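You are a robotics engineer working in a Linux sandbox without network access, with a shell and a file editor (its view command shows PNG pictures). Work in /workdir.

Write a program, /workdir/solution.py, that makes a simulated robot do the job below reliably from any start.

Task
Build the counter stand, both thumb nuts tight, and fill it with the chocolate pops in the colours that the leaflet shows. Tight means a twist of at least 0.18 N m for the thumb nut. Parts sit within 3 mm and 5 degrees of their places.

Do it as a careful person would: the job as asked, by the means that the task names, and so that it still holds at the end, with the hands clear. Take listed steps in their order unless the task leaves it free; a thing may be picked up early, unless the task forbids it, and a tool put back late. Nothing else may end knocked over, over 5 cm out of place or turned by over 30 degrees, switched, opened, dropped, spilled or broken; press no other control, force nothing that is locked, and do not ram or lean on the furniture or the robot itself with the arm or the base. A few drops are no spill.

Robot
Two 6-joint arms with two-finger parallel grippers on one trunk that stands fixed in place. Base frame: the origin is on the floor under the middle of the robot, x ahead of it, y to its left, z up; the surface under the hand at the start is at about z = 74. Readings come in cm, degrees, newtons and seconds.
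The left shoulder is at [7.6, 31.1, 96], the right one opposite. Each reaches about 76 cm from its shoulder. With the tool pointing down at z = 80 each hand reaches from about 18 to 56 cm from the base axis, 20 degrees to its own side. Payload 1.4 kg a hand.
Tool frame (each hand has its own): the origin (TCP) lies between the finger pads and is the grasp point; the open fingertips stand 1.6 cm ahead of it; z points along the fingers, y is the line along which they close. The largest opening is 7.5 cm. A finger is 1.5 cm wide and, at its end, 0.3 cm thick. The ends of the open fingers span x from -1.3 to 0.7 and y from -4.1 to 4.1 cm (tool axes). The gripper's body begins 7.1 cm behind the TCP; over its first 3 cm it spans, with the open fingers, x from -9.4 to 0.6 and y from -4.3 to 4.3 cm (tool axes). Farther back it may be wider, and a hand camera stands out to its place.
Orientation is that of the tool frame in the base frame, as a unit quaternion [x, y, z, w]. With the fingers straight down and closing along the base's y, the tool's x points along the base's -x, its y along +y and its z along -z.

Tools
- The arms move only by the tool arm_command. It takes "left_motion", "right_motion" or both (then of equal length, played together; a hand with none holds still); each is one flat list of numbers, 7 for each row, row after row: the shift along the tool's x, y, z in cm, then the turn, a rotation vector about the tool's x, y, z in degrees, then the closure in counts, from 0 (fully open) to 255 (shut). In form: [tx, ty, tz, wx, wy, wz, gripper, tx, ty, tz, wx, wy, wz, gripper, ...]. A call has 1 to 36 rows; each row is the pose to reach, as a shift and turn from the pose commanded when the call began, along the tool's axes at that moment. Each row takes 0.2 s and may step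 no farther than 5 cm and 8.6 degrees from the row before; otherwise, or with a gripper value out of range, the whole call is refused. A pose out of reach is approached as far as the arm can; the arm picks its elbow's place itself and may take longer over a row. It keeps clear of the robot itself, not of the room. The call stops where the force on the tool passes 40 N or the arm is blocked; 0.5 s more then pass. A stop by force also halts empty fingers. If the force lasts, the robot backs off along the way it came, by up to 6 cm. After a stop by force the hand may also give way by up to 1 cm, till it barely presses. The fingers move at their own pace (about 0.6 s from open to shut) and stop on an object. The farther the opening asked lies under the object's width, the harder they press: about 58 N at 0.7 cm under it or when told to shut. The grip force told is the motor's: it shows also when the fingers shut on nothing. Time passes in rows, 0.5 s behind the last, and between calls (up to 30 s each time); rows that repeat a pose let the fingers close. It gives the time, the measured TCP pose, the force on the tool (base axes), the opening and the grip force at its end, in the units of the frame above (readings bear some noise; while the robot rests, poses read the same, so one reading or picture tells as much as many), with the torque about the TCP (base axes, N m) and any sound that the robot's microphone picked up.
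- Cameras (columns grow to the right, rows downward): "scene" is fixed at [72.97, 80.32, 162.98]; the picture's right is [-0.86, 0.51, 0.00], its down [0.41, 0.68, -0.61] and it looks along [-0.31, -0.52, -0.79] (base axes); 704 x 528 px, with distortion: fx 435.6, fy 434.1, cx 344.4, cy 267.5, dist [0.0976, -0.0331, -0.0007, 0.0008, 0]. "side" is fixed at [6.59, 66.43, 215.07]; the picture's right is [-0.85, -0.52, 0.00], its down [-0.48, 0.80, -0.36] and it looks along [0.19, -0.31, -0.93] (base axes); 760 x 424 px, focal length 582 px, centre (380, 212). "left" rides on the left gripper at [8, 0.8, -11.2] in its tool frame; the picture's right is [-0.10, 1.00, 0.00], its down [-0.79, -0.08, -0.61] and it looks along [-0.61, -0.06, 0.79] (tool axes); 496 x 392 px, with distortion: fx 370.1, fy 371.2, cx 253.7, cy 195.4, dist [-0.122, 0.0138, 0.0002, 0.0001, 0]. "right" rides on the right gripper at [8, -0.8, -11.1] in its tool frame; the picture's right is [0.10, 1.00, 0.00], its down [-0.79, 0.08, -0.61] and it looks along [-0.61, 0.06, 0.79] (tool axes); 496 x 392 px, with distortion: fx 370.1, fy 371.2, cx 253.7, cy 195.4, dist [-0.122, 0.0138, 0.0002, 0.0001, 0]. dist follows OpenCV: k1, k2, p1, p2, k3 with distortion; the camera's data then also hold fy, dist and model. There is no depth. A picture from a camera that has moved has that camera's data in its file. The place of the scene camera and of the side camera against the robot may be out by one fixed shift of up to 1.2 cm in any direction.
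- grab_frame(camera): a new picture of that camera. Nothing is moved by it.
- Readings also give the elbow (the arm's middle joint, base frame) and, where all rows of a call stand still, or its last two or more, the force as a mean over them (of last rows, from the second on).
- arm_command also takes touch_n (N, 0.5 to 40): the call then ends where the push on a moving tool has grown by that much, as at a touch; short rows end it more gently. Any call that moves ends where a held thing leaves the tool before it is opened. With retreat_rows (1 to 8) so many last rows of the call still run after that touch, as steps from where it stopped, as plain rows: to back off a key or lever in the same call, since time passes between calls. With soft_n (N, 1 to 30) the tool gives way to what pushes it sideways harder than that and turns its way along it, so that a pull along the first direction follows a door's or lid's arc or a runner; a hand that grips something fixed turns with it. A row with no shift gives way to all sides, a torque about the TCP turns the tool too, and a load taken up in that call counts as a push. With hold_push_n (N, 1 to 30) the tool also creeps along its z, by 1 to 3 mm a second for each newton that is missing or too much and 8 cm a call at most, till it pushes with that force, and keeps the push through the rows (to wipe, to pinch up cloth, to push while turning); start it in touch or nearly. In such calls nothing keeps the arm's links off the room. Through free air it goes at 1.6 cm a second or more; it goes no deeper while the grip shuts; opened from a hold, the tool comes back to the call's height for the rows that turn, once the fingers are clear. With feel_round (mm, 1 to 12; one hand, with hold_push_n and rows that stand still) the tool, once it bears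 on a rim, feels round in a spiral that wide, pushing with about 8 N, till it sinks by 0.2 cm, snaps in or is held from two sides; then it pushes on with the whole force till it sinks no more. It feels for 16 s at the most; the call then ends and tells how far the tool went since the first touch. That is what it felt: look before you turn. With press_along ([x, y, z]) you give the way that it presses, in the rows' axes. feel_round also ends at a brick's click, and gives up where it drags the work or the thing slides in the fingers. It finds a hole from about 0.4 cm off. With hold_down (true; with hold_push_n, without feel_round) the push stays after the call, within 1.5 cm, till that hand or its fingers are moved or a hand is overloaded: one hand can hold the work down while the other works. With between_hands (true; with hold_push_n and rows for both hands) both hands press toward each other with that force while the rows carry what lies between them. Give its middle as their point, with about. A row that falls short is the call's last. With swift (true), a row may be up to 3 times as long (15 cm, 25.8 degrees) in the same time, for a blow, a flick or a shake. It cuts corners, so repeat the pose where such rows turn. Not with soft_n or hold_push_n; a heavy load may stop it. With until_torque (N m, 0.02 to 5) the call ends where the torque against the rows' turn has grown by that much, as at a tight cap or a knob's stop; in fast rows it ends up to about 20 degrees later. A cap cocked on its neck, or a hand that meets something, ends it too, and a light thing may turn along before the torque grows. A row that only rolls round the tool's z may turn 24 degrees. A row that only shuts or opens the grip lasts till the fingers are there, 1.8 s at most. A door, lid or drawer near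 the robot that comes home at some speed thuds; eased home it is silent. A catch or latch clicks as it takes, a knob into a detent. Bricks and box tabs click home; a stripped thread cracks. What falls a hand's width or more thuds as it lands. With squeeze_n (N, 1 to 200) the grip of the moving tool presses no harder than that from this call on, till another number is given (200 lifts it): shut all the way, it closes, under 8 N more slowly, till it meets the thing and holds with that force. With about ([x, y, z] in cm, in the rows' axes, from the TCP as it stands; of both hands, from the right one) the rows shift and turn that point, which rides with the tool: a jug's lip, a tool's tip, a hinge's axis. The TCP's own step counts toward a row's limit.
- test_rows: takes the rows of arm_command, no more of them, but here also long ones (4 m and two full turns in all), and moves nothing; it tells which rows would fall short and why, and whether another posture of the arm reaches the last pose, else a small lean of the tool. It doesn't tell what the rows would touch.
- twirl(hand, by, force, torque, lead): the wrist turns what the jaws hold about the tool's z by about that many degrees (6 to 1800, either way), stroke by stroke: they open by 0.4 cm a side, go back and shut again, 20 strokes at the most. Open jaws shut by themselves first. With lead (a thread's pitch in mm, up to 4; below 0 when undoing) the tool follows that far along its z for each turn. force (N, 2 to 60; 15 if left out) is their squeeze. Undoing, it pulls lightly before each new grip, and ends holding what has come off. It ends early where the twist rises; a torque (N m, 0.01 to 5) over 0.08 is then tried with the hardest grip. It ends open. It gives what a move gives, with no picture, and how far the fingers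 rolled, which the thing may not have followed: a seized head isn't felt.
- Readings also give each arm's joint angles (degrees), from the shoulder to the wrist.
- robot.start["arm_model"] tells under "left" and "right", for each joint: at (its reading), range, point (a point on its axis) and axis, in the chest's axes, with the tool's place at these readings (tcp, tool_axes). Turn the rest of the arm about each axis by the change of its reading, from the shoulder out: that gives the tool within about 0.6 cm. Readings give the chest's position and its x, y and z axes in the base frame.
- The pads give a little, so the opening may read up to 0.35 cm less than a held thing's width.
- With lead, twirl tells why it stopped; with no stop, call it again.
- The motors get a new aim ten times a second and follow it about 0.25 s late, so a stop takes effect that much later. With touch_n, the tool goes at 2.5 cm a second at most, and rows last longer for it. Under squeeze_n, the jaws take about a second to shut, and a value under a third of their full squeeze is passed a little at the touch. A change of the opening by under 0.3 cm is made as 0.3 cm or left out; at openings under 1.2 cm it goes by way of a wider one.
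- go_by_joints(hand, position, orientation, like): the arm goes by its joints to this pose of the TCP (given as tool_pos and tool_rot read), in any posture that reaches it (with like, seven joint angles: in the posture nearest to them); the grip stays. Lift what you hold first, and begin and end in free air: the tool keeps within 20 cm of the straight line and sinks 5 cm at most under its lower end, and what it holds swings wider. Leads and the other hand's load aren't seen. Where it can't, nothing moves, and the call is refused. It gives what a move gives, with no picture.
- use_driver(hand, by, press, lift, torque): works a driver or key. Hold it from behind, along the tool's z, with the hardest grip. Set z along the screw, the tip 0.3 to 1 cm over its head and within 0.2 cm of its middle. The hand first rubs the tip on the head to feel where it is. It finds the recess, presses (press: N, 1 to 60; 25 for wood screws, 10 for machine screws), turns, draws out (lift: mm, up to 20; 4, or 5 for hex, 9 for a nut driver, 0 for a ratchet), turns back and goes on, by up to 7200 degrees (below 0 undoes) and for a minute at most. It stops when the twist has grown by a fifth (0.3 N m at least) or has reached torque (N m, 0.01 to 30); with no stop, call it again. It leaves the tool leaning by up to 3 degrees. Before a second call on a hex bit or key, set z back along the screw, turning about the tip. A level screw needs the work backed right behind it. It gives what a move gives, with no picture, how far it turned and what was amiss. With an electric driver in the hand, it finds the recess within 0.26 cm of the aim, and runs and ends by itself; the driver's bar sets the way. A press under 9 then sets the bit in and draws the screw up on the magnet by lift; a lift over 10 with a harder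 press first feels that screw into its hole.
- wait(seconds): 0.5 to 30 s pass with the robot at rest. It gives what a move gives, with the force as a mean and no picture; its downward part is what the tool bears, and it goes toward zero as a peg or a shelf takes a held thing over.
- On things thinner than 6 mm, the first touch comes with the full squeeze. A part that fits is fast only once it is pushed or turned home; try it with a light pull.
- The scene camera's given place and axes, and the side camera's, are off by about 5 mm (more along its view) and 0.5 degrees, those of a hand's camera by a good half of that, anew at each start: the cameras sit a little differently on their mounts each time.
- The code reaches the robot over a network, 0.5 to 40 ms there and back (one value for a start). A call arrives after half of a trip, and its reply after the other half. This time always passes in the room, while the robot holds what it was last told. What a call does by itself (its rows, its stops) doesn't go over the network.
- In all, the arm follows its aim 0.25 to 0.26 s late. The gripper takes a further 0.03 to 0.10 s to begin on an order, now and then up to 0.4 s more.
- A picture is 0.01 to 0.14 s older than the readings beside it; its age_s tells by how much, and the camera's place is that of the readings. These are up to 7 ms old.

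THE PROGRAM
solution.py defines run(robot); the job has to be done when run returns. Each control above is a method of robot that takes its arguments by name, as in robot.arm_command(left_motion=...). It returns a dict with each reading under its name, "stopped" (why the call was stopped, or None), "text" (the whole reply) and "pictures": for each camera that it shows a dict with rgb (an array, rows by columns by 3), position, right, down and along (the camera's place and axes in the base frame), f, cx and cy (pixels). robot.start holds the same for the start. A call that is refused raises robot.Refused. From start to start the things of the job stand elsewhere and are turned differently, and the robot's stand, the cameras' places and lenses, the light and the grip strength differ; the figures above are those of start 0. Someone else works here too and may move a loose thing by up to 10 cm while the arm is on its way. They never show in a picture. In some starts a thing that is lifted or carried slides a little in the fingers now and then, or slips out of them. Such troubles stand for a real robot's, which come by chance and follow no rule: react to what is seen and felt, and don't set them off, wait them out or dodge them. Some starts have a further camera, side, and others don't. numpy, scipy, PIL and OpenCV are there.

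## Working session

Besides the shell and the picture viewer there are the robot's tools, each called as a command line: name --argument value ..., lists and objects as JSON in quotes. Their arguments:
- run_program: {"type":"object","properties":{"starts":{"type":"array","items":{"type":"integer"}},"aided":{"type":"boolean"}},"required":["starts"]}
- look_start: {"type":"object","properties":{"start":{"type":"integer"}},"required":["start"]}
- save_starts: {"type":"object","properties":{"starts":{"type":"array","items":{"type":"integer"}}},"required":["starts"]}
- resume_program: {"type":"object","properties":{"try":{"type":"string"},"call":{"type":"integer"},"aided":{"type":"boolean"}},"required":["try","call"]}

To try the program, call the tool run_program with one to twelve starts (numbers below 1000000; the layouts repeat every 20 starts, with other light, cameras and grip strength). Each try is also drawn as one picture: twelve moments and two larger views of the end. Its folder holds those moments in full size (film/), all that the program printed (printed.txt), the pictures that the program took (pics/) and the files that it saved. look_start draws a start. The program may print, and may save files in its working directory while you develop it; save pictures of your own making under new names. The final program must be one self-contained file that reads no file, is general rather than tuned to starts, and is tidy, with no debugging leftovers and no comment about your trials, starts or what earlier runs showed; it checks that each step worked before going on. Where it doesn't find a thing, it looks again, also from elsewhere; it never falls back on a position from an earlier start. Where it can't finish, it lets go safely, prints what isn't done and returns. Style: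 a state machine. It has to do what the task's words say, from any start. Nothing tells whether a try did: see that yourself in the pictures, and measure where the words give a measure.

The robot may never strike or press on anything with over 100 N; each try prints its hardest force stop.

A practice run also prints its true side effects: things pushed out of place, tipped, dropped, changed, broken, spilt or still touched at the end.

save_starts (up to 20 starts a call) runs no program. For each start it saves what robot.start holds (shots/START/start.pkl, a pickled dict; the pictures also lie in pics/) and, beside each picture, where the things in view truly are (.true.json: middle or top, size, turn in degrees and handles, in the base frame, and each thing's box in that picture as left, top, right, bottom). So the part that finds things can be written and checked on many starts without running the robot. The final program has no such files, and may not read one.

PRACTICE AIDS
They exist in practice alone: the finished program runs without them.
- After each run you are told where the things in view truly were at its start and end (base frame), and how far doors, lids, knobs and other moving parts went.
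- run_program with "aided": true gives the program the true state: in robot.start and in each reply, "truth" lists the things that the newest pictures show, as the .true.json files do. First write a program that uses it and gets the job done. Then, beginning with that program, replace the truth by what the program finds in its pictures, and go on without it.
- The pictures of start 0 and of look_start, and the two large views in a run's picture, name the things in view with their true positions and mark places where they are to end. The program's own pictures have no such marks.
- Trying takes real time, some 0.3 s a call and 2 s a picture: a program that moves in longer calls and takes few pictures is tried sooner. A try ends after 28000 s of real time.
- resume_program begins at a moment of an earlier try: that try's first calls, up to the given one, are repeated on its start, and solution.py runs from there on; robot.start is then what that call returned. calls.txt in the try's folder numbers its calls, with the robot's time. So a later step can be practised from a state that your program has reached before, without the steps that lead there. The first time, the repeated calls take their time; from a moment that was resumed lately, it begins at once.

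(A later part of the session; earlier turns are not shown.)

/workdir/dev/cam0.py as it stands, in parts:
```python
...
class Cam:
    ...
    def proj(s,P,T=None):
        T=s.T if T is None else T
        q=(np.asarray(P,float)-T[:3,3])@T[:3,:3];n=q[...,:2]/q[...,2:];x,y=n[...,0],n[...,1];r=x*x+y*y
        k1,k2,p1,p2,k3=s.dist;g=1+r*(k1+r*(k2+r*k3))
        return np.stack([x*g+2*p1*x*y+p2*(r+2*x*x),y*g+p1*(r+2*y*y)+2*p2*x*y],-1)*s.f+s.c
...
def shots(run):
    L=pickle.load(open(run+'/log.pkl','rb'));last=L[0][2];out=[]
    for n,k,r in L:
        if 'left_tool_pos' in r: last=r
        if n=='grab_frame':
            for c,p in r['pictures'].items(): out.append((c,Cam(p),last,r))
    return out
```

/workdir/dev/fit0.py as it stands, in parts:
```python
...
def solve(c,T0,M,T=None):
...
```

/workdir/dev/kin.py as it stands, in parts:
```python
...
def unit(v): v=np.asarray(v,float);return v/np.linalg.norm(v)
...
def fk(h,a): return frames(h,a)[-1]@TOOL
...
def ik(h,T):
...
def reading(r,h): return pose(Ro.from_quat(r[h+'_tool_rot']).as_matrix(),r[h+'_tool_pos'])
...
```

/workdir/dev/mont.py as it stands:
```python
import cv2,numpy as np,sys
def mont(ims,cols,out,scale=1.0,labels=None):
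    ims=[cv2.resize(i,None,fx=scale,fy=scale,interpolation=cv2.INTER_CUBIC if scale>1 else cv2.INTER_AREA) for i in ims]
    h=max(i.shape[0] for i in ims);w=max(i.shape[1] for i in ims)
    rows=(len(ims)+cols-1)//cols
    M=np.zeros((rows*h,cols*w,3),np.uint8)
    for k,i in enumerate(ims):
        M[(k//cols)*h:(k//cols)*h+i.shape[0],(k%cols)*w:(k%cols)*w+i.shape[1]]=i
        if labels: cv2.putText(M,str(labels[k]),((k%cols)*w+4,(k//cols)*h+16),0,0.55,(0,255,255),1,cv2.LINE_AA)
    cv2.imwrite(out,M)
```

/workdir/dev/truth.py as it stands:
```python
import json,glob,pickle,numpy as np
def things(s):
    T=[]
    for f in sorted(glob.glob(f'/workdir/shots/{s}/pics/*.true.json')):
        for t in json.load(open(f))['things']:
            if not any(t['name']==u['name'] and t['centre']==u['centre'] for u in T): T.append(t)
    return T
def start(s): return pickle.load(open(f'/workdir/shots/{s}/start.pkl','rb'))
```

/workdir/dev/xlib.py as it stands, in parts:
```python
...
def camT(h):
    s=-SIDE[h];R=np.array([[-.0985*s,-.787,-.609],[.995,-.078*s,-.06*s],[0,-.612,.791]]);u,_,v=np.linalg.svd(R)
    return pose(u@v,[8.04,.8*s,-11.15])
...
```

View /workdir/v/a.png

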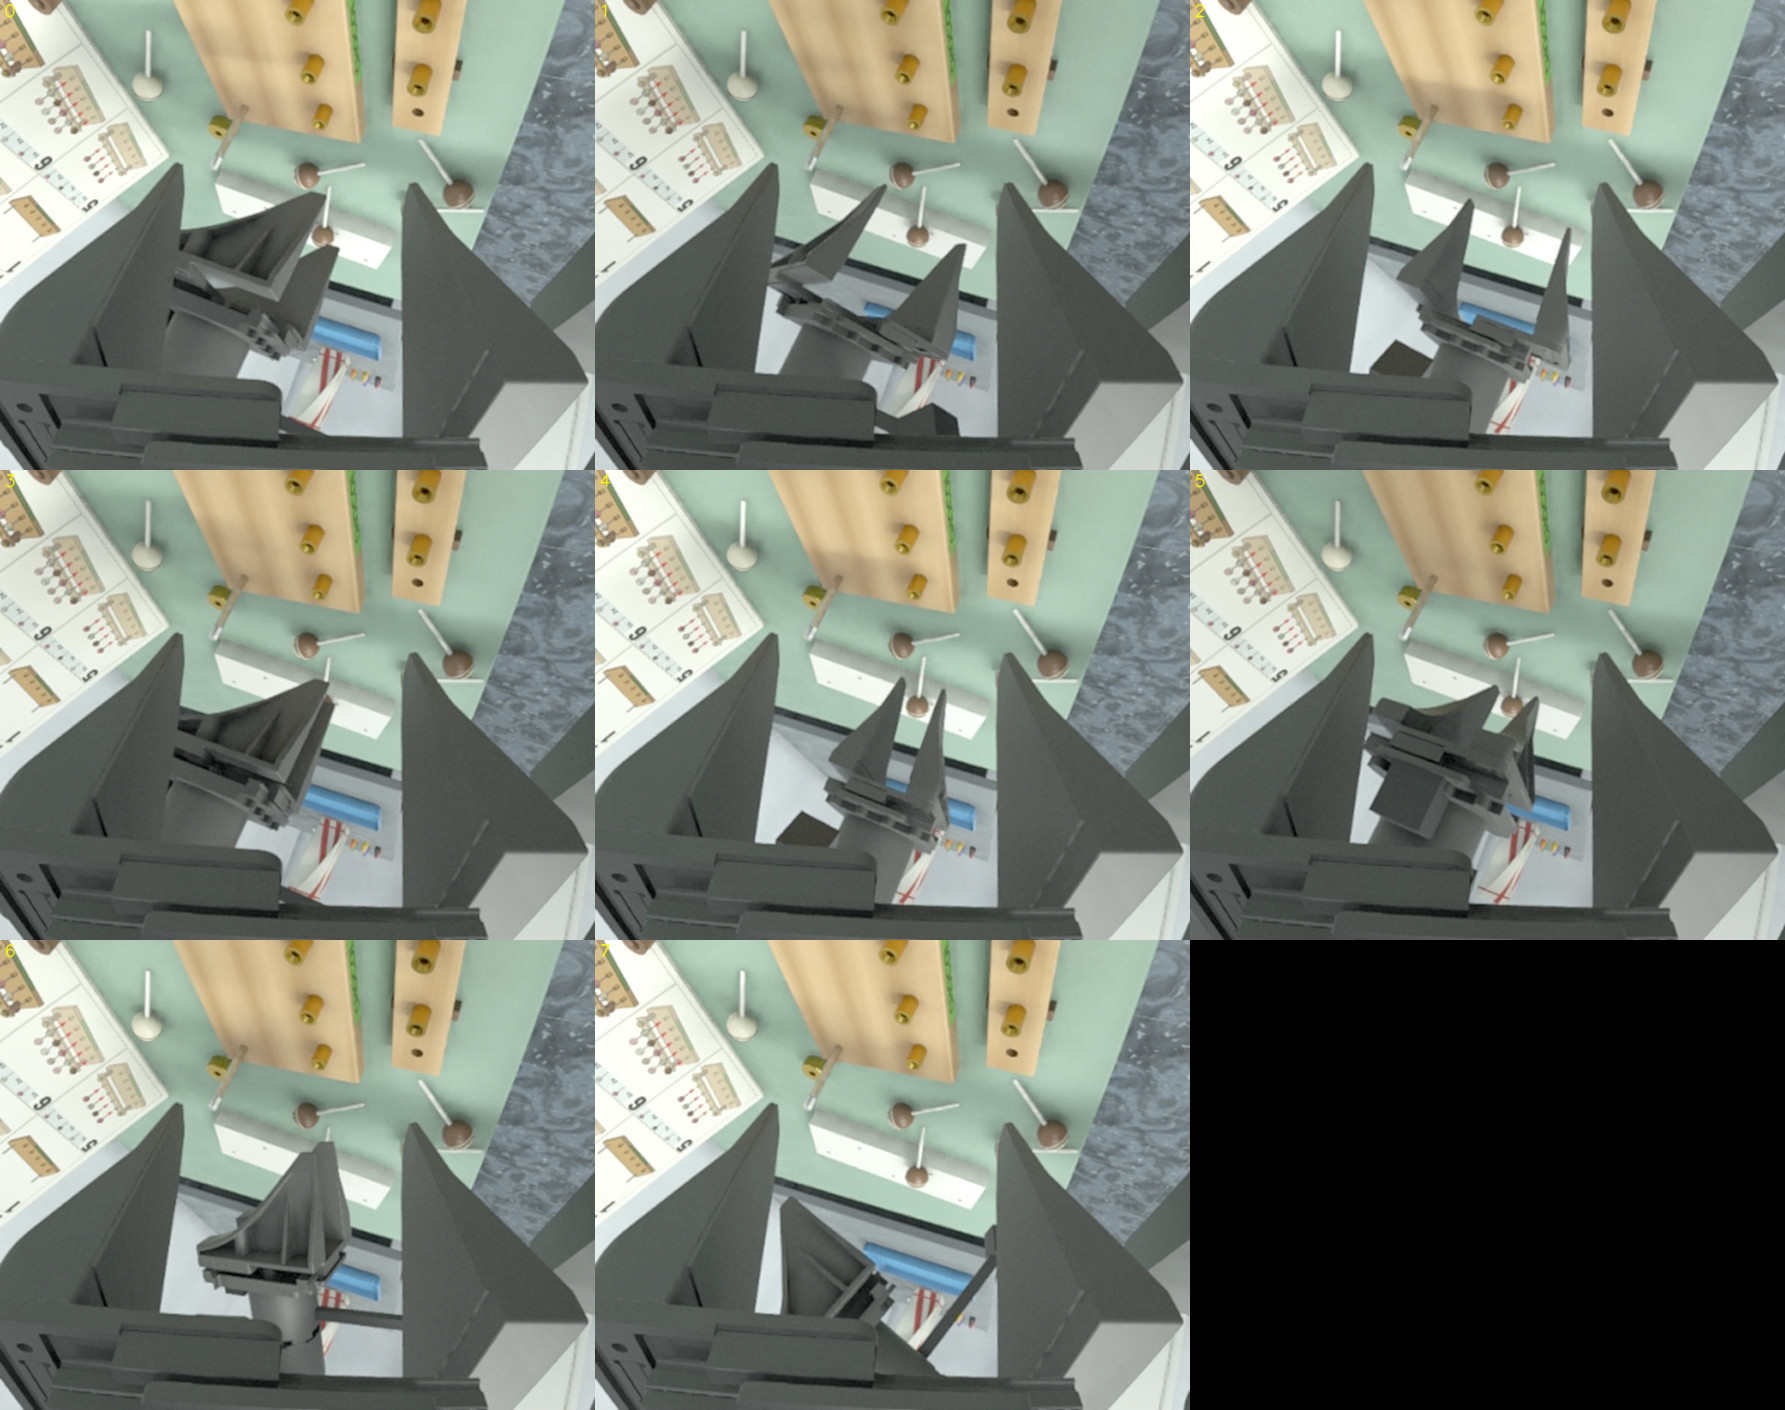

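```bash
cd /workdir/dev; cat > grip1.py <<'E'
from cam0 import *
from mont import mont
from xlib import camT
S=[s for s in shots('../runs/005_start4') if s[0]=='right']
off={'left':[0,0,0,3.04,.95,-1],'right':[0,0,0,-.46,3.11,1.27]}
def true(r,h): return fk(h,ik(h,reading(r,h))[0]+off[h])
ims=[]
for k in (0,2,4,5,6,7):
    _,c,r,_=S[k];C=true(r,'right')@camT('right');T=true(r,'left');g=r['left_finger_gap']/2
    im=cv2.cvtColor(np.clip((c.rgb/255.)**.45*255,0,255).astype(np.uint8),cv2.COLOR_RGB2BGR);Z=3.2
    im=cv2.resize(im,None,fx=Z,fy=Z,interpolation=cv2.INTER_CUBIC)
    def line(P,col):
        uv=(c.proj(np.array(P)@T[:3,:3].T+T[:3,3],C)+.5)*Z
        cv2.polylines(im,[(uv*16).astype(np.int32)],False,col,1,cv2.LINE_AA,4)
    for s in(-1,1):
        line([[.7,s*g,1.6],[-.7,s*g,1.6],[-8.8,s*g,-7.1],[.7,s*g,-7.1],[.7,s*g,1.6]],(0,0,255) if s>0 else (255,0,0))
        line([[-4.4,s*g,-7.1],[-4.4,s*(g+2),-7.1]],(0,255,255))
    for z in(-7.1,-10.1): line([[.6,4.3,z],[.6,-4.3,z],[-9.4,-4.3,z],[-9.4,4.3,z],[.6,4.3,z]],(0,255,0))
    line([[-4.4,0,-7.1],[-4.4,0,-16.6]],(255,0,255))
    ims.append(im[400:1150,420:1150])
mont(ims,3,'../v/a.png',.85)
E
sed -i '1i from kin import *' xlib.py; python grip1.py
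```

```text
(no output)
```

View /workdir/v/a.png

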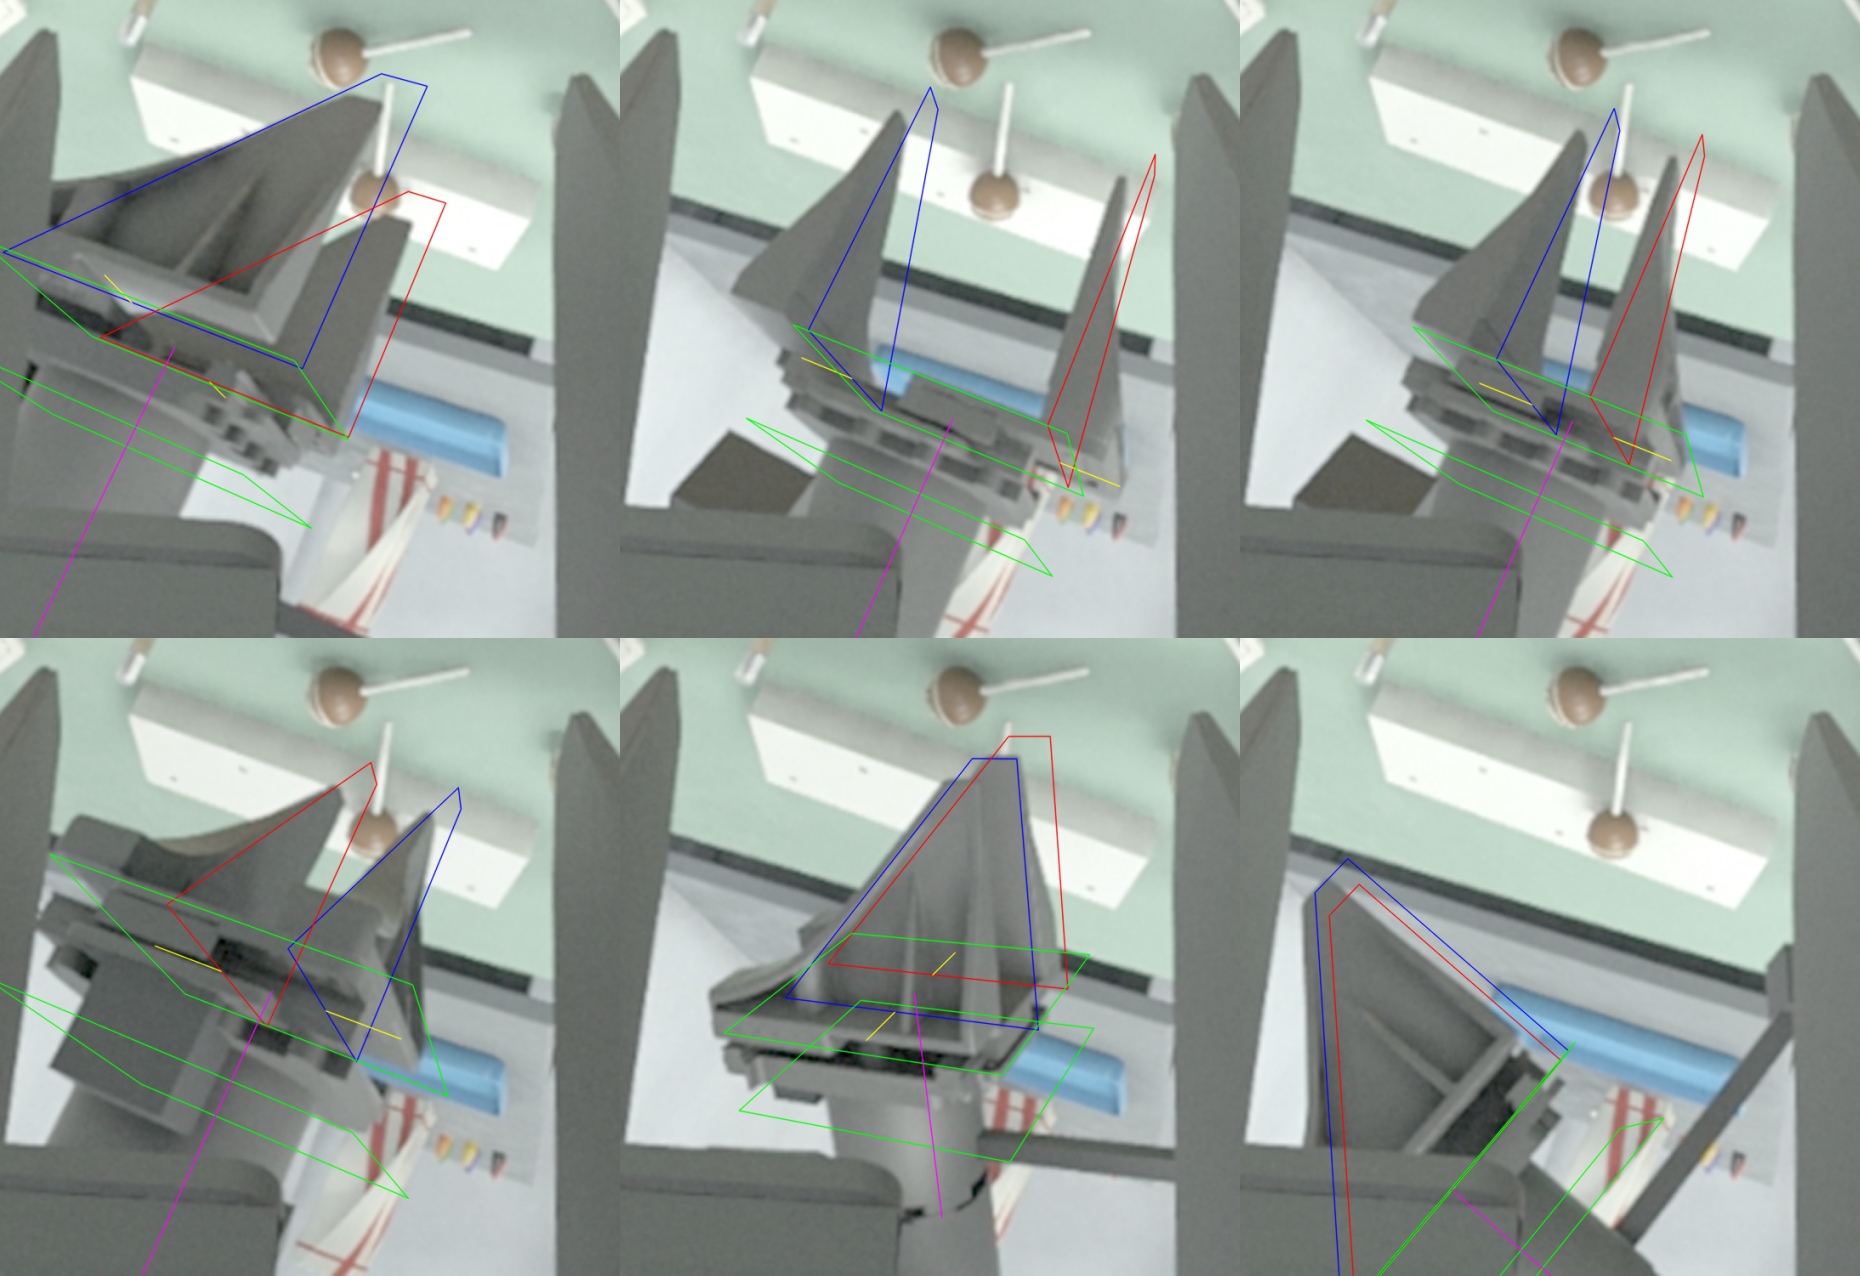

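```bash
cd /workdir/dev; python -c "
from truth import *
import numpy as np
print(things(0)[0])
for s in range(20):
    o=[]
    for t in things(s):
        c=np.array(t['centre']);d=min(np.hypot(c[0]-6,c[1]-y) for y in(30,-30))
        if d>57 and ('pop' in t['name'] or 'nut' in t['name'] or 'pillar' in t['name']): o.append('%s %.0f (%.0f,%.0f) y%.0f'%(t['name'].split()[-1],d,c[0],c[1],t.get('yaw',0)))
    b=[t for t in things(s) if 'base' in t['name']][0]
    print(s,len(things(s)),'base',b['centre'][:2],b['yaw'],'|','; '.join(o))
"
```

```text
{'name': 'stand base', 'centre': [44.3, 21.6, 78.7], 'size': [30.0, 14.0, 9.4], 'yaw': -89.0, 'tilt': 0, 'foot_top_z': [74.0, 83.4], 'box': [-12, 132, 202, 264]}
0 16 base [44.3, 21.6] -89.0 | pop 58 (57,2) y-149; nut 61 (64,51) y-52
1 16 base [48.9, 12.3] -87.0 | pillar 57 (63,26) y59; pop 58 (59,55) y-31; pop 60 (63,13) y-41; pop 64 (63,-1) y-70
2 16 base [50.8, 20.6] -90.0 | pillar 60 (61,7) y-102; pop 59 (64,29) y-63; pop 57 (62,41) y-99; nut 71 (75,46) y127; nut 58 (57,-4) y40
3 16 base [42.5, 28.5] -91.0 | pop 62 (63,6) y-84; pop 61 (46,77) y-72; pop 60 (59,58) y94; nut 65 (56,71) y176
4 16 base [44.0, 10.0] -90.0 | pillar 60 (62,9) y128; pillar 60 (61,-5) y40
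5 16 base [44.0, 40.0] -90.0 | pop 58 (58,56) y-69; pop 62 (31,87) y93; nut 69 (47,86) y7
6 16 base [48.0, 29.3] -90.0 | pop 64 (64,1) y7; pop 58 (62,15) y-58; pop 59 (46,73) y9; pop 71 (72,54) y9; pop 65 (66,54) y-140
7 16 base [43.7, 7.7] -88.0 | pop 60 (60,-5) y28
8 16 base [50.0, 16.2] -97.0 | pillar 62 (65,10) y-57; pop 63 (63,-2) y174; pop 61 (65,46) y-99; nut 73 (74,54) y-153; nut 63 (67,-17) y-141
9 16 base [55.0, 13.2] -92.0 | pillar 64 (70,25) y-121; pop 70 (74,49) y-167; pop 67 (70,-10) y-137; pop 62 (59,62) y16; pop 65 (68,12) y85
10 16 base [50.3, 7.6] -89.0 | pop 57 (63,20) y171; pop 67 (72,43) y-122; pop 63 (64,5) y-123
11 16 base [37.8, 32.0] 90.0 | pop 68 (69,57) y-149; pop 67 (58,72) y-173; pop 63 (46,78) y-135; nut 71 (66,68) y139
12 16 base [49.8, 29.9] -80.0 | pillar 58 (58,4) y178; pop 67 (60,70) y44; pop 58 (41,77) y138; pop 58 (58,56) y-137
13 16 base [44.0, 30.0] -90.0 | pop 61 (46,75) y-139; pop 61 (63,52) y58
14 16 base [49.0, 25.0] -90.0 | pop 58 (64,27) y-172; pop 73 (76,49) y52; pop 62 (66,44) y-177; pop 64 (68,-16) y-65; nut 59 (48,71) y69
15 16 base [44.0, 10.0] -90.0 | pillar 59 (62,12) y30; pop 60 (59,-3) y73; nut 58 (63,-15) y113
16 16 base [37.7, 32.5] -89.0 | pop 58 (62,17) y130; pop 58 (37,80) y-38; pop 60 (59,-0) y48; nut 64 (58,67) y-45
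17 16 base [48.7, 13.5] -91.0 | pop 62 (62,3) y-70; pop 72 (78,37) y-42; pop 62 (67,40) y161
18 16 base [43.8, 16.5] -89.0 | pop 63 (62,-2) y-54; pop 59 (64,44) y-177
19 16 base [44.0, 10.0] -90.0 | pop 60 (60,-4) y-168; pop 59 (64,36) y-171
```

```bash
cd /workdir/dev; cat > grip2.py <<'E'
from cam0 import *
from mont import mont
from xlib import camT
S=[s for s in shots('../runs/005_start4') if s[0]=='scene']
off={'left':[0,0,0,3.04,.95,-1],'right':[0,0,0,-.46,3.11,1.27]}
def true(r,h): return fk(h,ik(h,reading(r,h))[0]+off[h])
ims=[]
for k in (0,2,4,5,6,7):
    _,c,r,_=S[k];T=true(r,'left');g=r['left_finger_gap']/2;C=T@camT('left')
    im=cv2.cvtColor(np.clip((c.rgb/255.)**.5*255,0,255).astype(np.uint8),cv2.COLOR_RGB2BGR);Z=4
    im=cv2.resize(im,None,fx=Z,fy=Z,interpolation=cv2.INTER_CUBIC)
    def line(P,col,T):
        uv=(c.proj(np.array(P)@T[:3,:3].T+T[:3,3])+.5)*Z
        cv2.polylines(im,[(uv*16).astype(np.int32)],False,col,1,cv2.LINE_AA,4)
    line([[2,2,0],[2,-2,0],[-2,-2,0],[-2,2,0],[2,2,0]],(0,255,0),C);line([[0,0,0],[0,0,-2]],(0,0,255),C)
    line([[0,0,0],[0,0,-7.1],[-4.4,0,-7.1],[-4.4,0,-16.6]],(255,0,255),T)
    u=(c.proj(T[:3,3]-T[:3,2]*10)*Z).astype(int);im=cv2.copyMakeBorder(im,400,400,400,400,0)
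    ims.append(im[u[1]+80:u[1]+720,u[0]+80:u[0]+720])
mont(ims,3,'../v/a.png',.9)
E
python grip2.py
```

```text
(no output)
```

View /workdir/v/a.png

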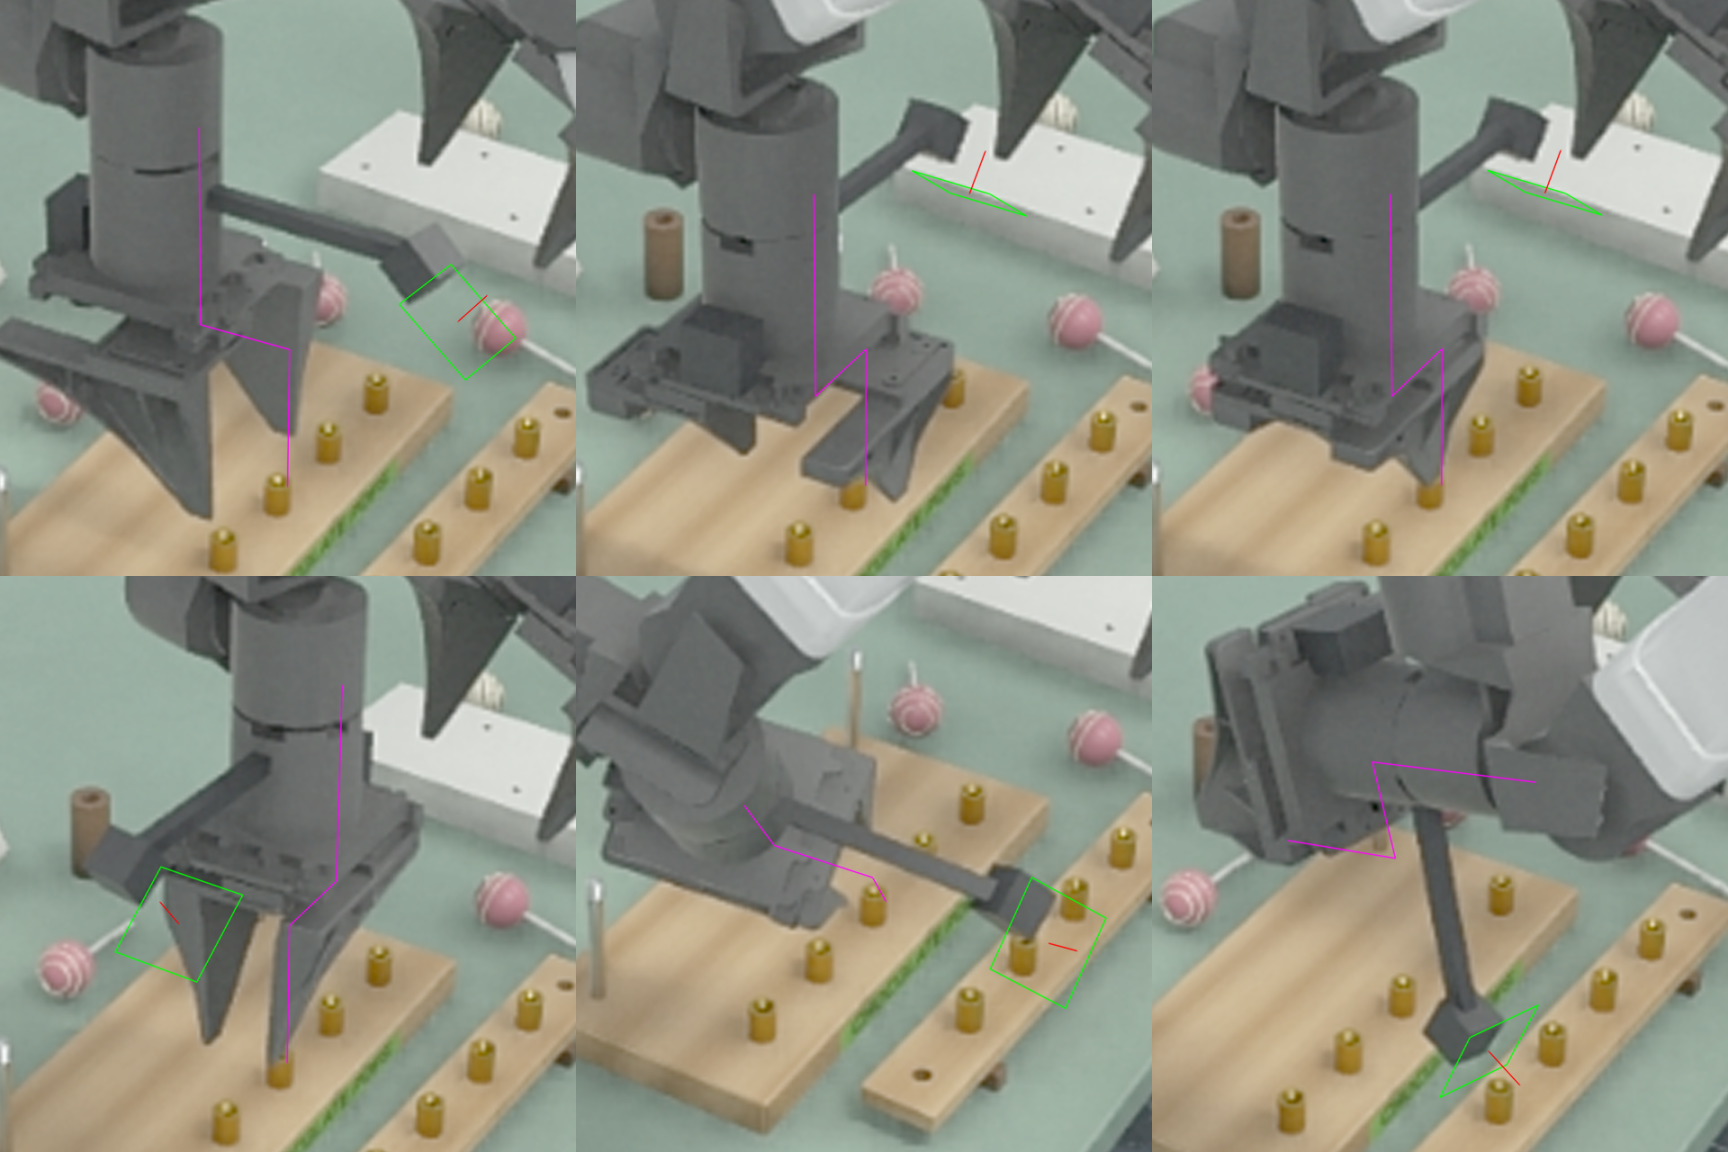

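```bash
cd /workdir; cat dev/err1.py | head -12; time python dev/err2.py | cut -c1-420; cat dev/geo2.py | head -50; cat dev/x2.py
```

```text
import sys,glob;sys.path.insert(0,'dev')
from fit0 import *
exec(open('dev/xlib.py').read())
from scipy.optimize import least_squares
np.set_printoptions(precision=2,suppress=True,linewidth=170)
cal=pickle.load(open('dev/cal.pkl','rb'))
def tau(h,a):
    F=frames(h,a);m=[0,1.5,1.0,.45,.4,.7];c=[[0,0,0],[0,0,13],[12,0,5],[6,0,2],[3,0,0],[8,0,0]]
    C=[(F[i]@[*c[i],1])[:3] for i in range(6)]
    return np.array([sum(np.cross(C[k]-F[j][:3,3],[0,0,-9.81*m[k]])@(F[j][:3,:3]@AX[j]) for k in range(j,6))/100 for j in range(6)])
for k in range(0,128,16):
    D=cal[k:k+16];h=D[0][1]
-1160.1878256569669 {'off123': 0.183, 'off456': 2.16, 'flex23': 0.038, 'flex45': 0.311, 'gain': 0.034, 'sin': 0.021, 'back123': 0.05, 'back456': 0.016, 'gsign': 0.083, 'camr': 0.204, 'camt': 0.185, 'toolr': 0.002, 'toolt': 0.185, 'linkr': 0.009, 'linkt': 0.002, 'baser': 0.473, 'baset': 0.629, 'vision': 0.997, 'n123': 0.044, 'n456': 0.036}
loo [0.18 0.18 0.12 0.06 0.07 0.07] {'off123': [-0.01, -0.02, -0.07], 'off456': [3.04, 0.95, -1.0], 'flex23': [0.03, -0.02], 'flex45': [0.31, -0.02], 'back123': [-0.13, -0.02, -0.01], 'back456': [-0.01, -0.01, 0.0], 'camt': [-0.04, 0.03, 0.2]}
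loo [0.16 0.13 0.13 0.05 0.07 0.03] {'off123': [-0.11, 0.01, 0.1], 'off456': [-0.46, 3.11, 1.27], 'flex23': [0.03, 0.02], 'flex45': [0.2, 0.22], 'back123': [-0.04, -0.03, -0.02], 'back456': [-0.0, -0.01, -0.01], 'camt': [0.11, 0.13, 0.07]}
loo [0.29 0.23 0.16 0.09 0.1  0.06] {'off123': [0.01, 0.06, 0.1], 'off456': [-1.69, 0.39, -5.71], 'flex23': [0.05, 0.02], 'flex45': [0.35, 0.15], 'back123': [-0.08, -0.03, -0.02], 'back456': [-0.01, -0.01, -0.01], 'camt': [0.07, 0.1, -0.05]}
loo [0.13 0.2  0.13 0.08 0.08 0.09] {'off123': [0.04, 0.01, 0.22], 'off456': [1.16, -0.93, 1.11], 'flex23': [0.04, 0.05], 'flex45': [0.3, 0.03], 'back123': [-0.03, -0.03, 0.0], 'back456': [-0.0, 0.01, -0.01], 'camt': [0.14, -0.02, 0.03]}
loo [0.18 0.21 0.16 0.07 0.07 0.08] {'off123': [-0.04, 0.05, -0.12], 'off456': [-2.85, 1.29, 0.99], 'flex23': [0.03, -0.02], 'flex45': [0.31, 0.29], 'back123': [-0.05, 0.01, -0.0], 'back456': [0.0, 0.0, -0.02], 'camt': [0.01, 0.15, 0.31]}
loo [0.28 0.19 0.17 0.11 0.11 0.16] {'off123': [-0.0, -0.12, -0.04], 'off456': [-3.72, -1.7, 0.75], 'flex23': [0.03, -0.01], 'flex45': [0.41, 0.25], 'back123': [-0.03, 0.01, -0.0], 'back456': [-0.0, 0.0, -0.0], 'camt': [-0.03, 0.04, -0.23]}
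loo [0.17 0.13 0.12 0.06 0.05 0.04] {'off123': [-0.02, 0.01, -0.09], 'off456': [2.91, 0.98, -0.86], 'flex23': [0.03, -0.02], 'flex45': [0.39, 0.16], 'back123': [-0.07, -0.02, 0.03], 'back456': [-0.01, 0.01, -0.02], 'camt': [-0.18, 0.06, -0.18]}
loo [0.18 0.16 0.14 0.07 0.09 0.04] {'off123': [-0.12, 0.02, 0.05], 'off456': [-0.39, 3.14, 1.11], 'flex23': [0.02, 0.02], 'flex45': [0.08, 0.15], 'back123': [-0.1, -0.01, -0.0], 'back456': [0.0, -0.01, -0.01], 'camt': [-0.01, -0.0, -0.2]}
import sys,glob;sys.path.insert(0,'dev')
from fit0 import *;from mont import *;from zoom import *
from scipy.optimize import least_squares
np.set_printoptions(precision=3,suppress=True,linewidth=150)
B=pose(np.eye(3),[44,10,74]);S=[];cal=pickle.load(open('dev/cal.pkl','rb'))
for run in ('runs/004_start4','runs/004_start15','runs/004_start19','runs/004_start24'):
    for h,c,r,_ in shots(run): maps(c);c.run=run;c.h=h;c.r=r;c.T0=inv(B)@c.T;c.X=inv(B)@cal[len(S)][4];S.append(c)
g={'w': 6.965, 'l': 15.0, 't': 2.084, 'r': 0.119, 'sx': -4.192, 'sp': 5.419, 'sr': 0.677, 'sh': 3.889};keys=list(g)
for it in range(5):
    A=np.eye(len(keys))*1;b=np.zeros(len(keys));g['sp']=5.4;M=base_model(g);rr=[]
    for c in S:
        c.X,O,r,H=solve(c,c.T0,M,c.X);r=resid(c,c.X,M,O);c.O=O;c.H=H;c.rms=np.median(abs(r))
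        J=np.stack([(resid(c,c.X@twist(e*.01),M,O)-r)/.01 for e in np.eye(6)],1)
        K=np.stack([(resid(c,c.X,base_model({**g,k:g[k]+.01}),O)-r)/.01 for k in keys],1)
        w=1/(1+(r/.6)**2);K=K-J@np.linalg.solve(H,J.T@(K*w[:,None]));A+=K.T@(K*w[:,None]);b+=K.T@(w*r);rr.append(c.rms)
    A[5,5]+=1e9;d=-np.linalg.solve(A,b)
    for k,v in zip(keys,d): g[k]+=v*1.5
    print({k:round(float(v),3) for k,v in g.items()},np.median(rr),np.max(rr))
pickle.dump([(c.run,c.h,c.r,c.T,B@c.X,c.H,c.rms) for c in S],open('dev/cal.pkl','wb'))
# rod tips: rectified average on the plane z=9.4 ; shelf plane
ims=[]
for z,cx,cy in ((9.4,4.8,12.5),(9.4,4.8,-12.5),(2.1,4.8,12.5),(3.9,-4.2,0),(3.8,-4.2,0),(4.0,-4.2,0)):
    u=np.linspace(-1.5,1.5,301);P=np.stack(np.broadcast_arrays(cx+u[None,:],cy+u[:,None],z),-1);acc=[]
    for c in S:
        uv=c.proj(P,c.X);m=uv[150,150]
        if 10<m[0]<486 and 10<m[1]<300:
            p=samp(c.f32,uv)
            if p.mean()>70: acc.append(p)
    im=np.median(acc,0);im=np.clip((im-im.mean())*3+128,0,255).astype(np.uint8)[...,::-1].copy()
    for k in range(0,301,50): cv2.line(im,(k,0),(k,300),(0,255,255) if k==150 else (90,90,90),1);cv2.line(im,(0,k),(300,k),(0,255,255) if k==150 else (90,90,90),1)
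    ims.append(im)
mont(ims,6,'v/a.png')
u,v=np.meshgrid(np.arange(-10,23,.02),np.arange(0,8,.02));ims=[]
for z in (2.2,4.0):
  acc=[]
  for c in S[:32]:
    Bs=inv(B)@pose(rot([0,0,-2]),[31.5,6.8,74]);P=np.stack([v-4,u-6.5,0*u+z],-1)@Bs[:3,:3].T+Bs[:3,3];uv=c.proj(P,c.X);p=samp(c.f32,uv);p[p.mean(-1)<5]=np.nan;acc.append(p)
  im=np.nan_to_num(np.nanmedian(acc,0)*1.4).clip(0,255).astype(np.uint8)[...,::-1].copy()
  for k in range(25,1650,50): cv2.line(im,(k,0),(k,30),(0,255,255),1);cv2.putText(im,str((k-825)//50),(k,45),0,.4,(0,255,255))
  ims.append(im)
mont(ims,1,'v/b.png')
mont([cv2.imread('v/a.png'),cv2.imread('v/b.png')[:400],cv2.imread('v/b.png')[400:]],1,'v/a.png')
def run(robot):
    x=X(robot);rng=np.random.default_rng(int(sum(robot.start['left_tool_pos'])*100))
    b=np.array(thing(robot.start,'stand base')[0]['centre']);b[2]=76
    park={h:fk(h,[-20*SIDE[h],-5,5,80,0,0]) for h in SIDE}
    for h in SIDE: goj(x,h,park[h])
    for h in SIDE:
        n=0
        while n<16:
            z=unit([*rng.normal(0,.45,2),-1]);az=rng.uniform(-np.pi,np.pi)
            T=tool([0,0,0],z,[np.cos(az),np.sin(az),0]);C=T@camT(h)
            aim=b+[rng.uniform(-3,3),rng.uniform(-7,7),0]
            d=unit(C[:3,:3]@[0,-.2,1])
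            T[:3,3]=aim-d*rng.uniform(25,36)-C[:3,3]
            low=min((T@[*p,1])[2] for p in ([0,4,2],[0,-4,2],[10,0,-11],[-9,4,-7],[-9,-4,-7]))
            if low<87 or T[0,3]>b[0]+4 or not ok(h,T): continue
            if min(P[2,3] for P in jpath(h,x.cmd[h],T))<88: continue
            goj(x,h,T);x.rep(h);x.call('grab_frame',camera=h);n+=1
            if np.linalg.norm(reading(x.r,h)[:3,3]-T[:3,3])>1: x.cmd[h]=reading(x.r,h)
        goj(x,h,park[h])
    x.save()
real	0m0.833s
user	0m1.232s
sys	0m0.064s
```

```bash
cd /workdir/dev; python -c "
from truth import *
from mont import mont
import cv2
ims=[cv2.cvtColor(start(s)['pictures']['scene']['rgb'],cv2.COLOR_RGB2BGR) for s in (2,8,9,11,5,14)]
mont(ims,3,'../v/a.png',.9,[2,8,9,11,5,14])
for s in range(20): r=start(s);print(s,r['left_tool_pos'],r['right_tool_pos'],r['left_tool_rot'],r['right_tool_rot'],r['chest position'])
"
```

```text
0 [25.81, 46.89, 102.73] [30.75, -13.49, 99.06] [0.0, 1.0, 0.007, -0.001] [-0.001, 1.0, 0.002, 0.005] [-0.01, 0.01, 96.0]
1 [28.86, 42.28, 98.73] [30.46, -24.98, 102.71] [-0.001, 1.0, 0.006, 0.002] [0.0, 1.0, 0.003, -0.002] [-0.0, 0.01, 96.01]
2 [27.58, 44.12, 98.83] [30.28, -13.89, 98.9] [-0.002, 1.0, 0.008, 0.0] [0.0, 1.0, 0.002, 0.0] [0.01, 0.01, 96.0]
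3 [22.13, 49.99, 102.3] [27.17, -2.49, 98.91] [-0.001, 1.0, 0.007, -0.003] [-0.001, 1.0, 0.004, 0.0] [-0.01, 0.01, 96.01]
4 [29.42, 15.92, 98.95] [26.0, -8.4, 98.85] [0.0, 1.0, 0.0, 0.003] [-0.001, 1.0, -0.001, 0.0] [-0.0, -0.02, 96.0]
5 [18.11, 53.7, 98.75] [27.12, -1.32, 98.83] [-0.002, 1.0, 0.005, -0.003] [-0.002, 1.0, -0.004, -0.004] [0.01, -0.0, 96.0]
6 [24.14, 48.35, 98.79] [26.4, -7.08, 98.88] [0.0, 1.0, 0.006, -0.001] [0.0, 1.0, 0.002, 0.001] [-0.0, -0.0, 96.01]
7 [28.92, 42.19, 98.69] [29.1, -16.39, 98.9] [-0.002, 1.0, 0.008, 0.001] [0.001, 1.0, 0.002, -0.001] [0.01, -0.0, 96.02]
8 [26.85, 45.72, 96.04] [25.37, -9.85, 101.67] [-0.001, 1.0, 0.006, 0.001] [0.0, 1.0, 0.002, -0.001] [0.01, 0.0, 96.01]
9 [27.42, 44.17, 98.84] [29.54, -15.43, 98.9] [0.001, 1.0, 0.004, 0.0] [0.0, 1.0, 0.002, -0.001] [-0.02, -0.01, 96.02]
10 [28.81, 41.91, 98.69] [30.51, -25.04, 101.1] [-0.001, 1.0, 0.005, -0.002] [0.001, 1.0, 0.0, -0.001] [0.0, -0.01, 96.0]
11 [20.62, 51.67, 96.29] [27.05, -1.44, 96.21] [0.001, 1.0, 0.007, -0.001] [-0.002, 1.0, -0.003, -0.005] [-0.02, -0.01, 96.02]
12 [30.0, 55.1, 96.16] [31.06, -12.31, 96.24] [0.001, 1.0, 0.008, -0.001] [-0.001, 1.0, -0.003, 0.001] [0.0, -0.0, 95.99]
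13 [22.43, 49.77, 102.27] [27.1, -3.6, 98.92] [-0.001, 1.0, 0.005, -0.002] [0.0, 1.0, 0.005, 0.001] [-0.01, 0.02, 95.99]
14 [25.85, 46.33, 102.73] [29.54, -15.42, 98.87] [0.0, 1.0, 0.006, 0.002] [-0.001, 1.0, 0.002, -0.001] [0.01, -0.0, 96.01]
15 [28.78, 42.41, 98.82] [28.74, -16.99, 98.9] [-0.002, 1.0, 0.006, 0.002] [0.0, 1.0, 0.003, 0.0] [-0.01, 0.02, 96.02]
16 [21.28, 51.37, 96.14] [26.91, -4.8, 96.23] [0.002, 1.0, 0.003, -0.003] [0.0, 1.0, 0.0, 0.002] [-0.01, -0.01, 96.0]
17 [28.95, 42.25, 99.13] [28.91, -16.76, 98.91] [-0.004, 1.0, 0.007, 0.0] [0.002, 1.0, 0.003, 0.0] [0.0, 0.01, 96.01]
18 [28.49, 42.79, 98.95] [32.26, -22.66, 98.89] [-0.001, 1.0, 0.006, 0.0] [0.0, 1.0, 0.003, -0.001] [0.0, 0.0, 96.01]
19 [26.06, 46.5, 98.77] [29.29, -15.6, 98.86] [-0.002, 1.0, 0.007, 0.0] [-0.001, 1.0, -0.003, -0.007] [0.01, 0.01, 96.0]
```

View /workdir/v/a.png

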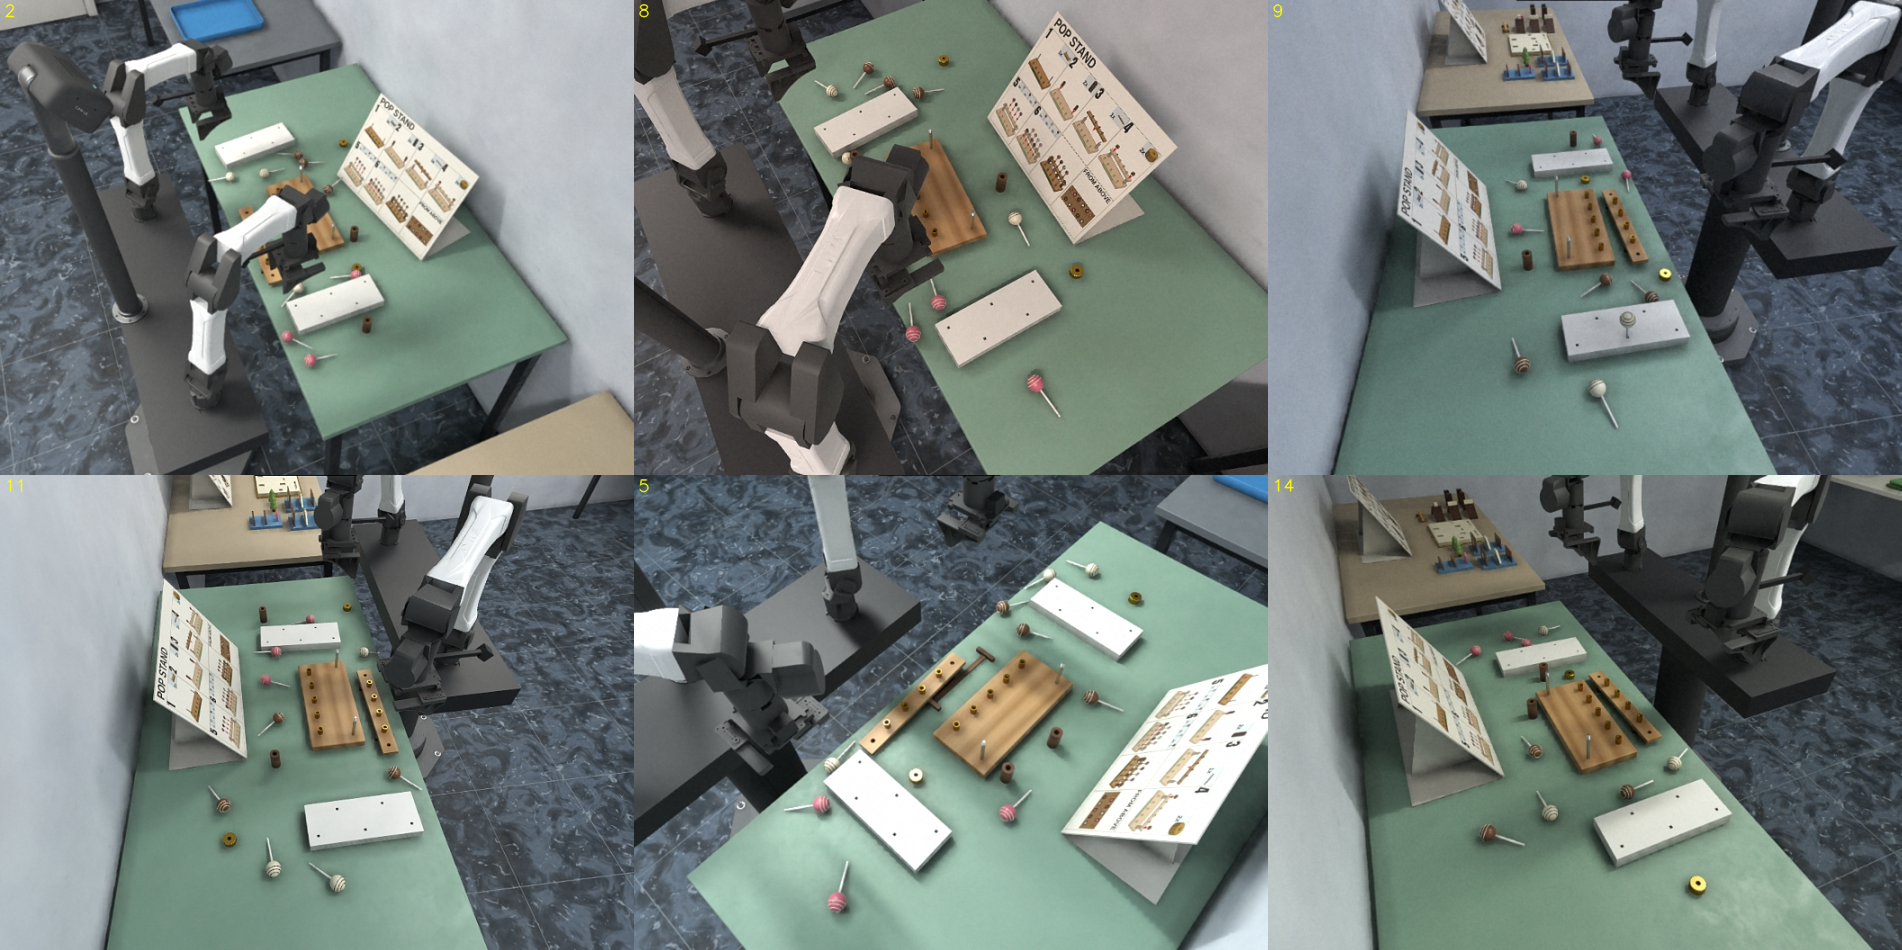

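```bash
cd /workdir/dev; cat > plat.py <<'E'
from truth import *
from cam0 import *
np.set_printoptions(precision=1,suppress=True)
C={s:Cam(start(s)['pictures']['scene']) for s in (2,8,9,11,5,14)}
O={2:(0,0),8:(634,0),9:(1268,0),11:(0,475),5:(634,475),14:(1268,475)}
def ray(s,u,v): return C[s].T[:3,3],unit(C[s].ray([[(u-O[s][0])/.9,(v-O[s][1])/.9]])[0])
def tri(*obs):
    A=np.zeros((3,3));b=np.zeros(3)
    for o in obs: p,d=ray(*o);M=np.eye(3)-np.outer(d,d);A+=M;b+=M@p
    return np.linalg.solve(A,b)
def hit(s,u,v,z): p,d=ray(s,u,v);return p+d*(z-p[2])/d[2]
print('plat front-left top',tri((2,185,151),(8,737,145),(9,1791,254),(11,459,693),(14,1782,692)))
print('plat front-right top',tri((2,266,429),(5,920,600),(9,1655,88),(14,1589,558)))
print('bottom',tri((9,1787,277),(14,1775,719),(8,741,162)))
for s,P in {2:[(336,172),(421,260),(470,230)],8:[(988,117),(1075,243),(1143,212)],9:[(1487,212),(1501,289),(1414,305)],11:[(240,678),(247,757),(170,770)],14:[(1468,690),(1503,775),(1412,805)]}.items():
    print(s,'leaflet',[hit(s,*p,74) for p in P],[t['centre'][:2]+[t['yaw']] for t in things(s) if 'base' in t['name']])
for s,P in {2:[(357,63),(567,340),(322,437)],8:[(805,42),(990,475)],9:[(1577,117),(1772,475),(1337,475)],5:[(1102,522),(688,876)],11:[(352,577),(475,950)]}.items(): print(s,'table',[hit(s,*p,74) for p in P])
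# leaflet top corners: above the bottom corners, assuming a rectangle
for s,(a,b,c) in {2:((336,172),(421,260),(480,178)),8:((988,117),(1075,243),(1176,146))}.items():
    A,B=hit(s,*a,74),hit(s,*b,74);p,d=ray(s,*c);e=unit(B-A);t=(B-p)@e/(d@e);print(s,'w',np.linalg.norm(B-A),'up',p+t*d-B)
E
python plat.py; python -c "
from truth import *
from mont import mont
import cv2,pickle
from cam0 import *
S=shots('../runs/004_start4')
print([ (i,np.round(s[1].T[:3,2],1).tolist()) for i,s in enumerate(S) if s[1].T[0,2]>.45])
mont([cv2.cvtColor(s[1].rgb,cv2.COLOR_RGB2BGR) for s in S if s[1].T[0,2]>.45][:6],3,'../v/a.png',1.2)
"
```

```text
plat front-left top [15.6 45.2 89.6]
plat front-right top [ 28.  -11.  101.5]
bottom [12.8 45.  80.6]
2 leaflet [array([67.5, 33.2, 74. ]), array([75.7, -8.9, 74. ]), array([94.7, -4.6, 74. ])] [[50.8, 20.6, -90.0]]
8 leaflet [array([75.1, 32. , 74. ]), array([ 71.9, -10.4,  74. ]), array([ 90.7, -11.5,  74. ])] [[50.0, 16.2, -97.0]]
9 leaflet [array([79.1,  0.6, 74. ]), array([76.5, 30.5, 74. ]), array([96. , 31.4, 74. ])] [[55.0, 13.2, -92.0]]
11 leaflet [array([61.9, 17.7, 74. ]), array([61.1, 45.8, 74. ]), array([80., 47., 74.])] [[37.8, 32.0, 90.0]]
14 leaflet [array([70.8, -1.8, 74. ]), array([70.8, 31.7, 74. ]), array([89.9, 32. , 74. ])] [[49.0, 25.0, -90.0]]
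2 table [array([98.1, 82.3, 74. ]), array([ 98.1, -46.4,  74. ]), array([ 28.4, -46. ,  74. ])]
8 table [array([44. , 82.3, 74. ]), array([ 29.1, -41.2,  74. ])]
9 table [array([ 42.7, -52.2,  74. ]), array([34.8, 77.8, 74. ]), array([104.1,  64.6,  74. ])]
5 table [array([ 24.4, 104.7,  74. ]), array([ 24.3, -25.2,  74. ])]
11 table [array([ 18.6, -28.5,  74. ]), array([20.7, 93.8, 74. ])]
2 w 42.86143267097256 up [15.4  3.  25.3]
8 w 42.52146241586121 up [14.6 -1.1 26.4]
[(0, [0.5, -0.6, -0.6]), (1, [0.6, 0.3, -0.7]), (4, [0.5, 0.3, -0.8]), (8, [0.8, 0.3, -0.6]), (10, [0.6, -0.1, -0.8]), (11, [0.5, -0.6, -0.7]), (18, [0.7, -0.3, -0.7]), (19, [0.7, 0.5, -0.6]), (26, [0.5, 0.5, -0.7]), (30, [0.5, -0.0, -0.9])]
```

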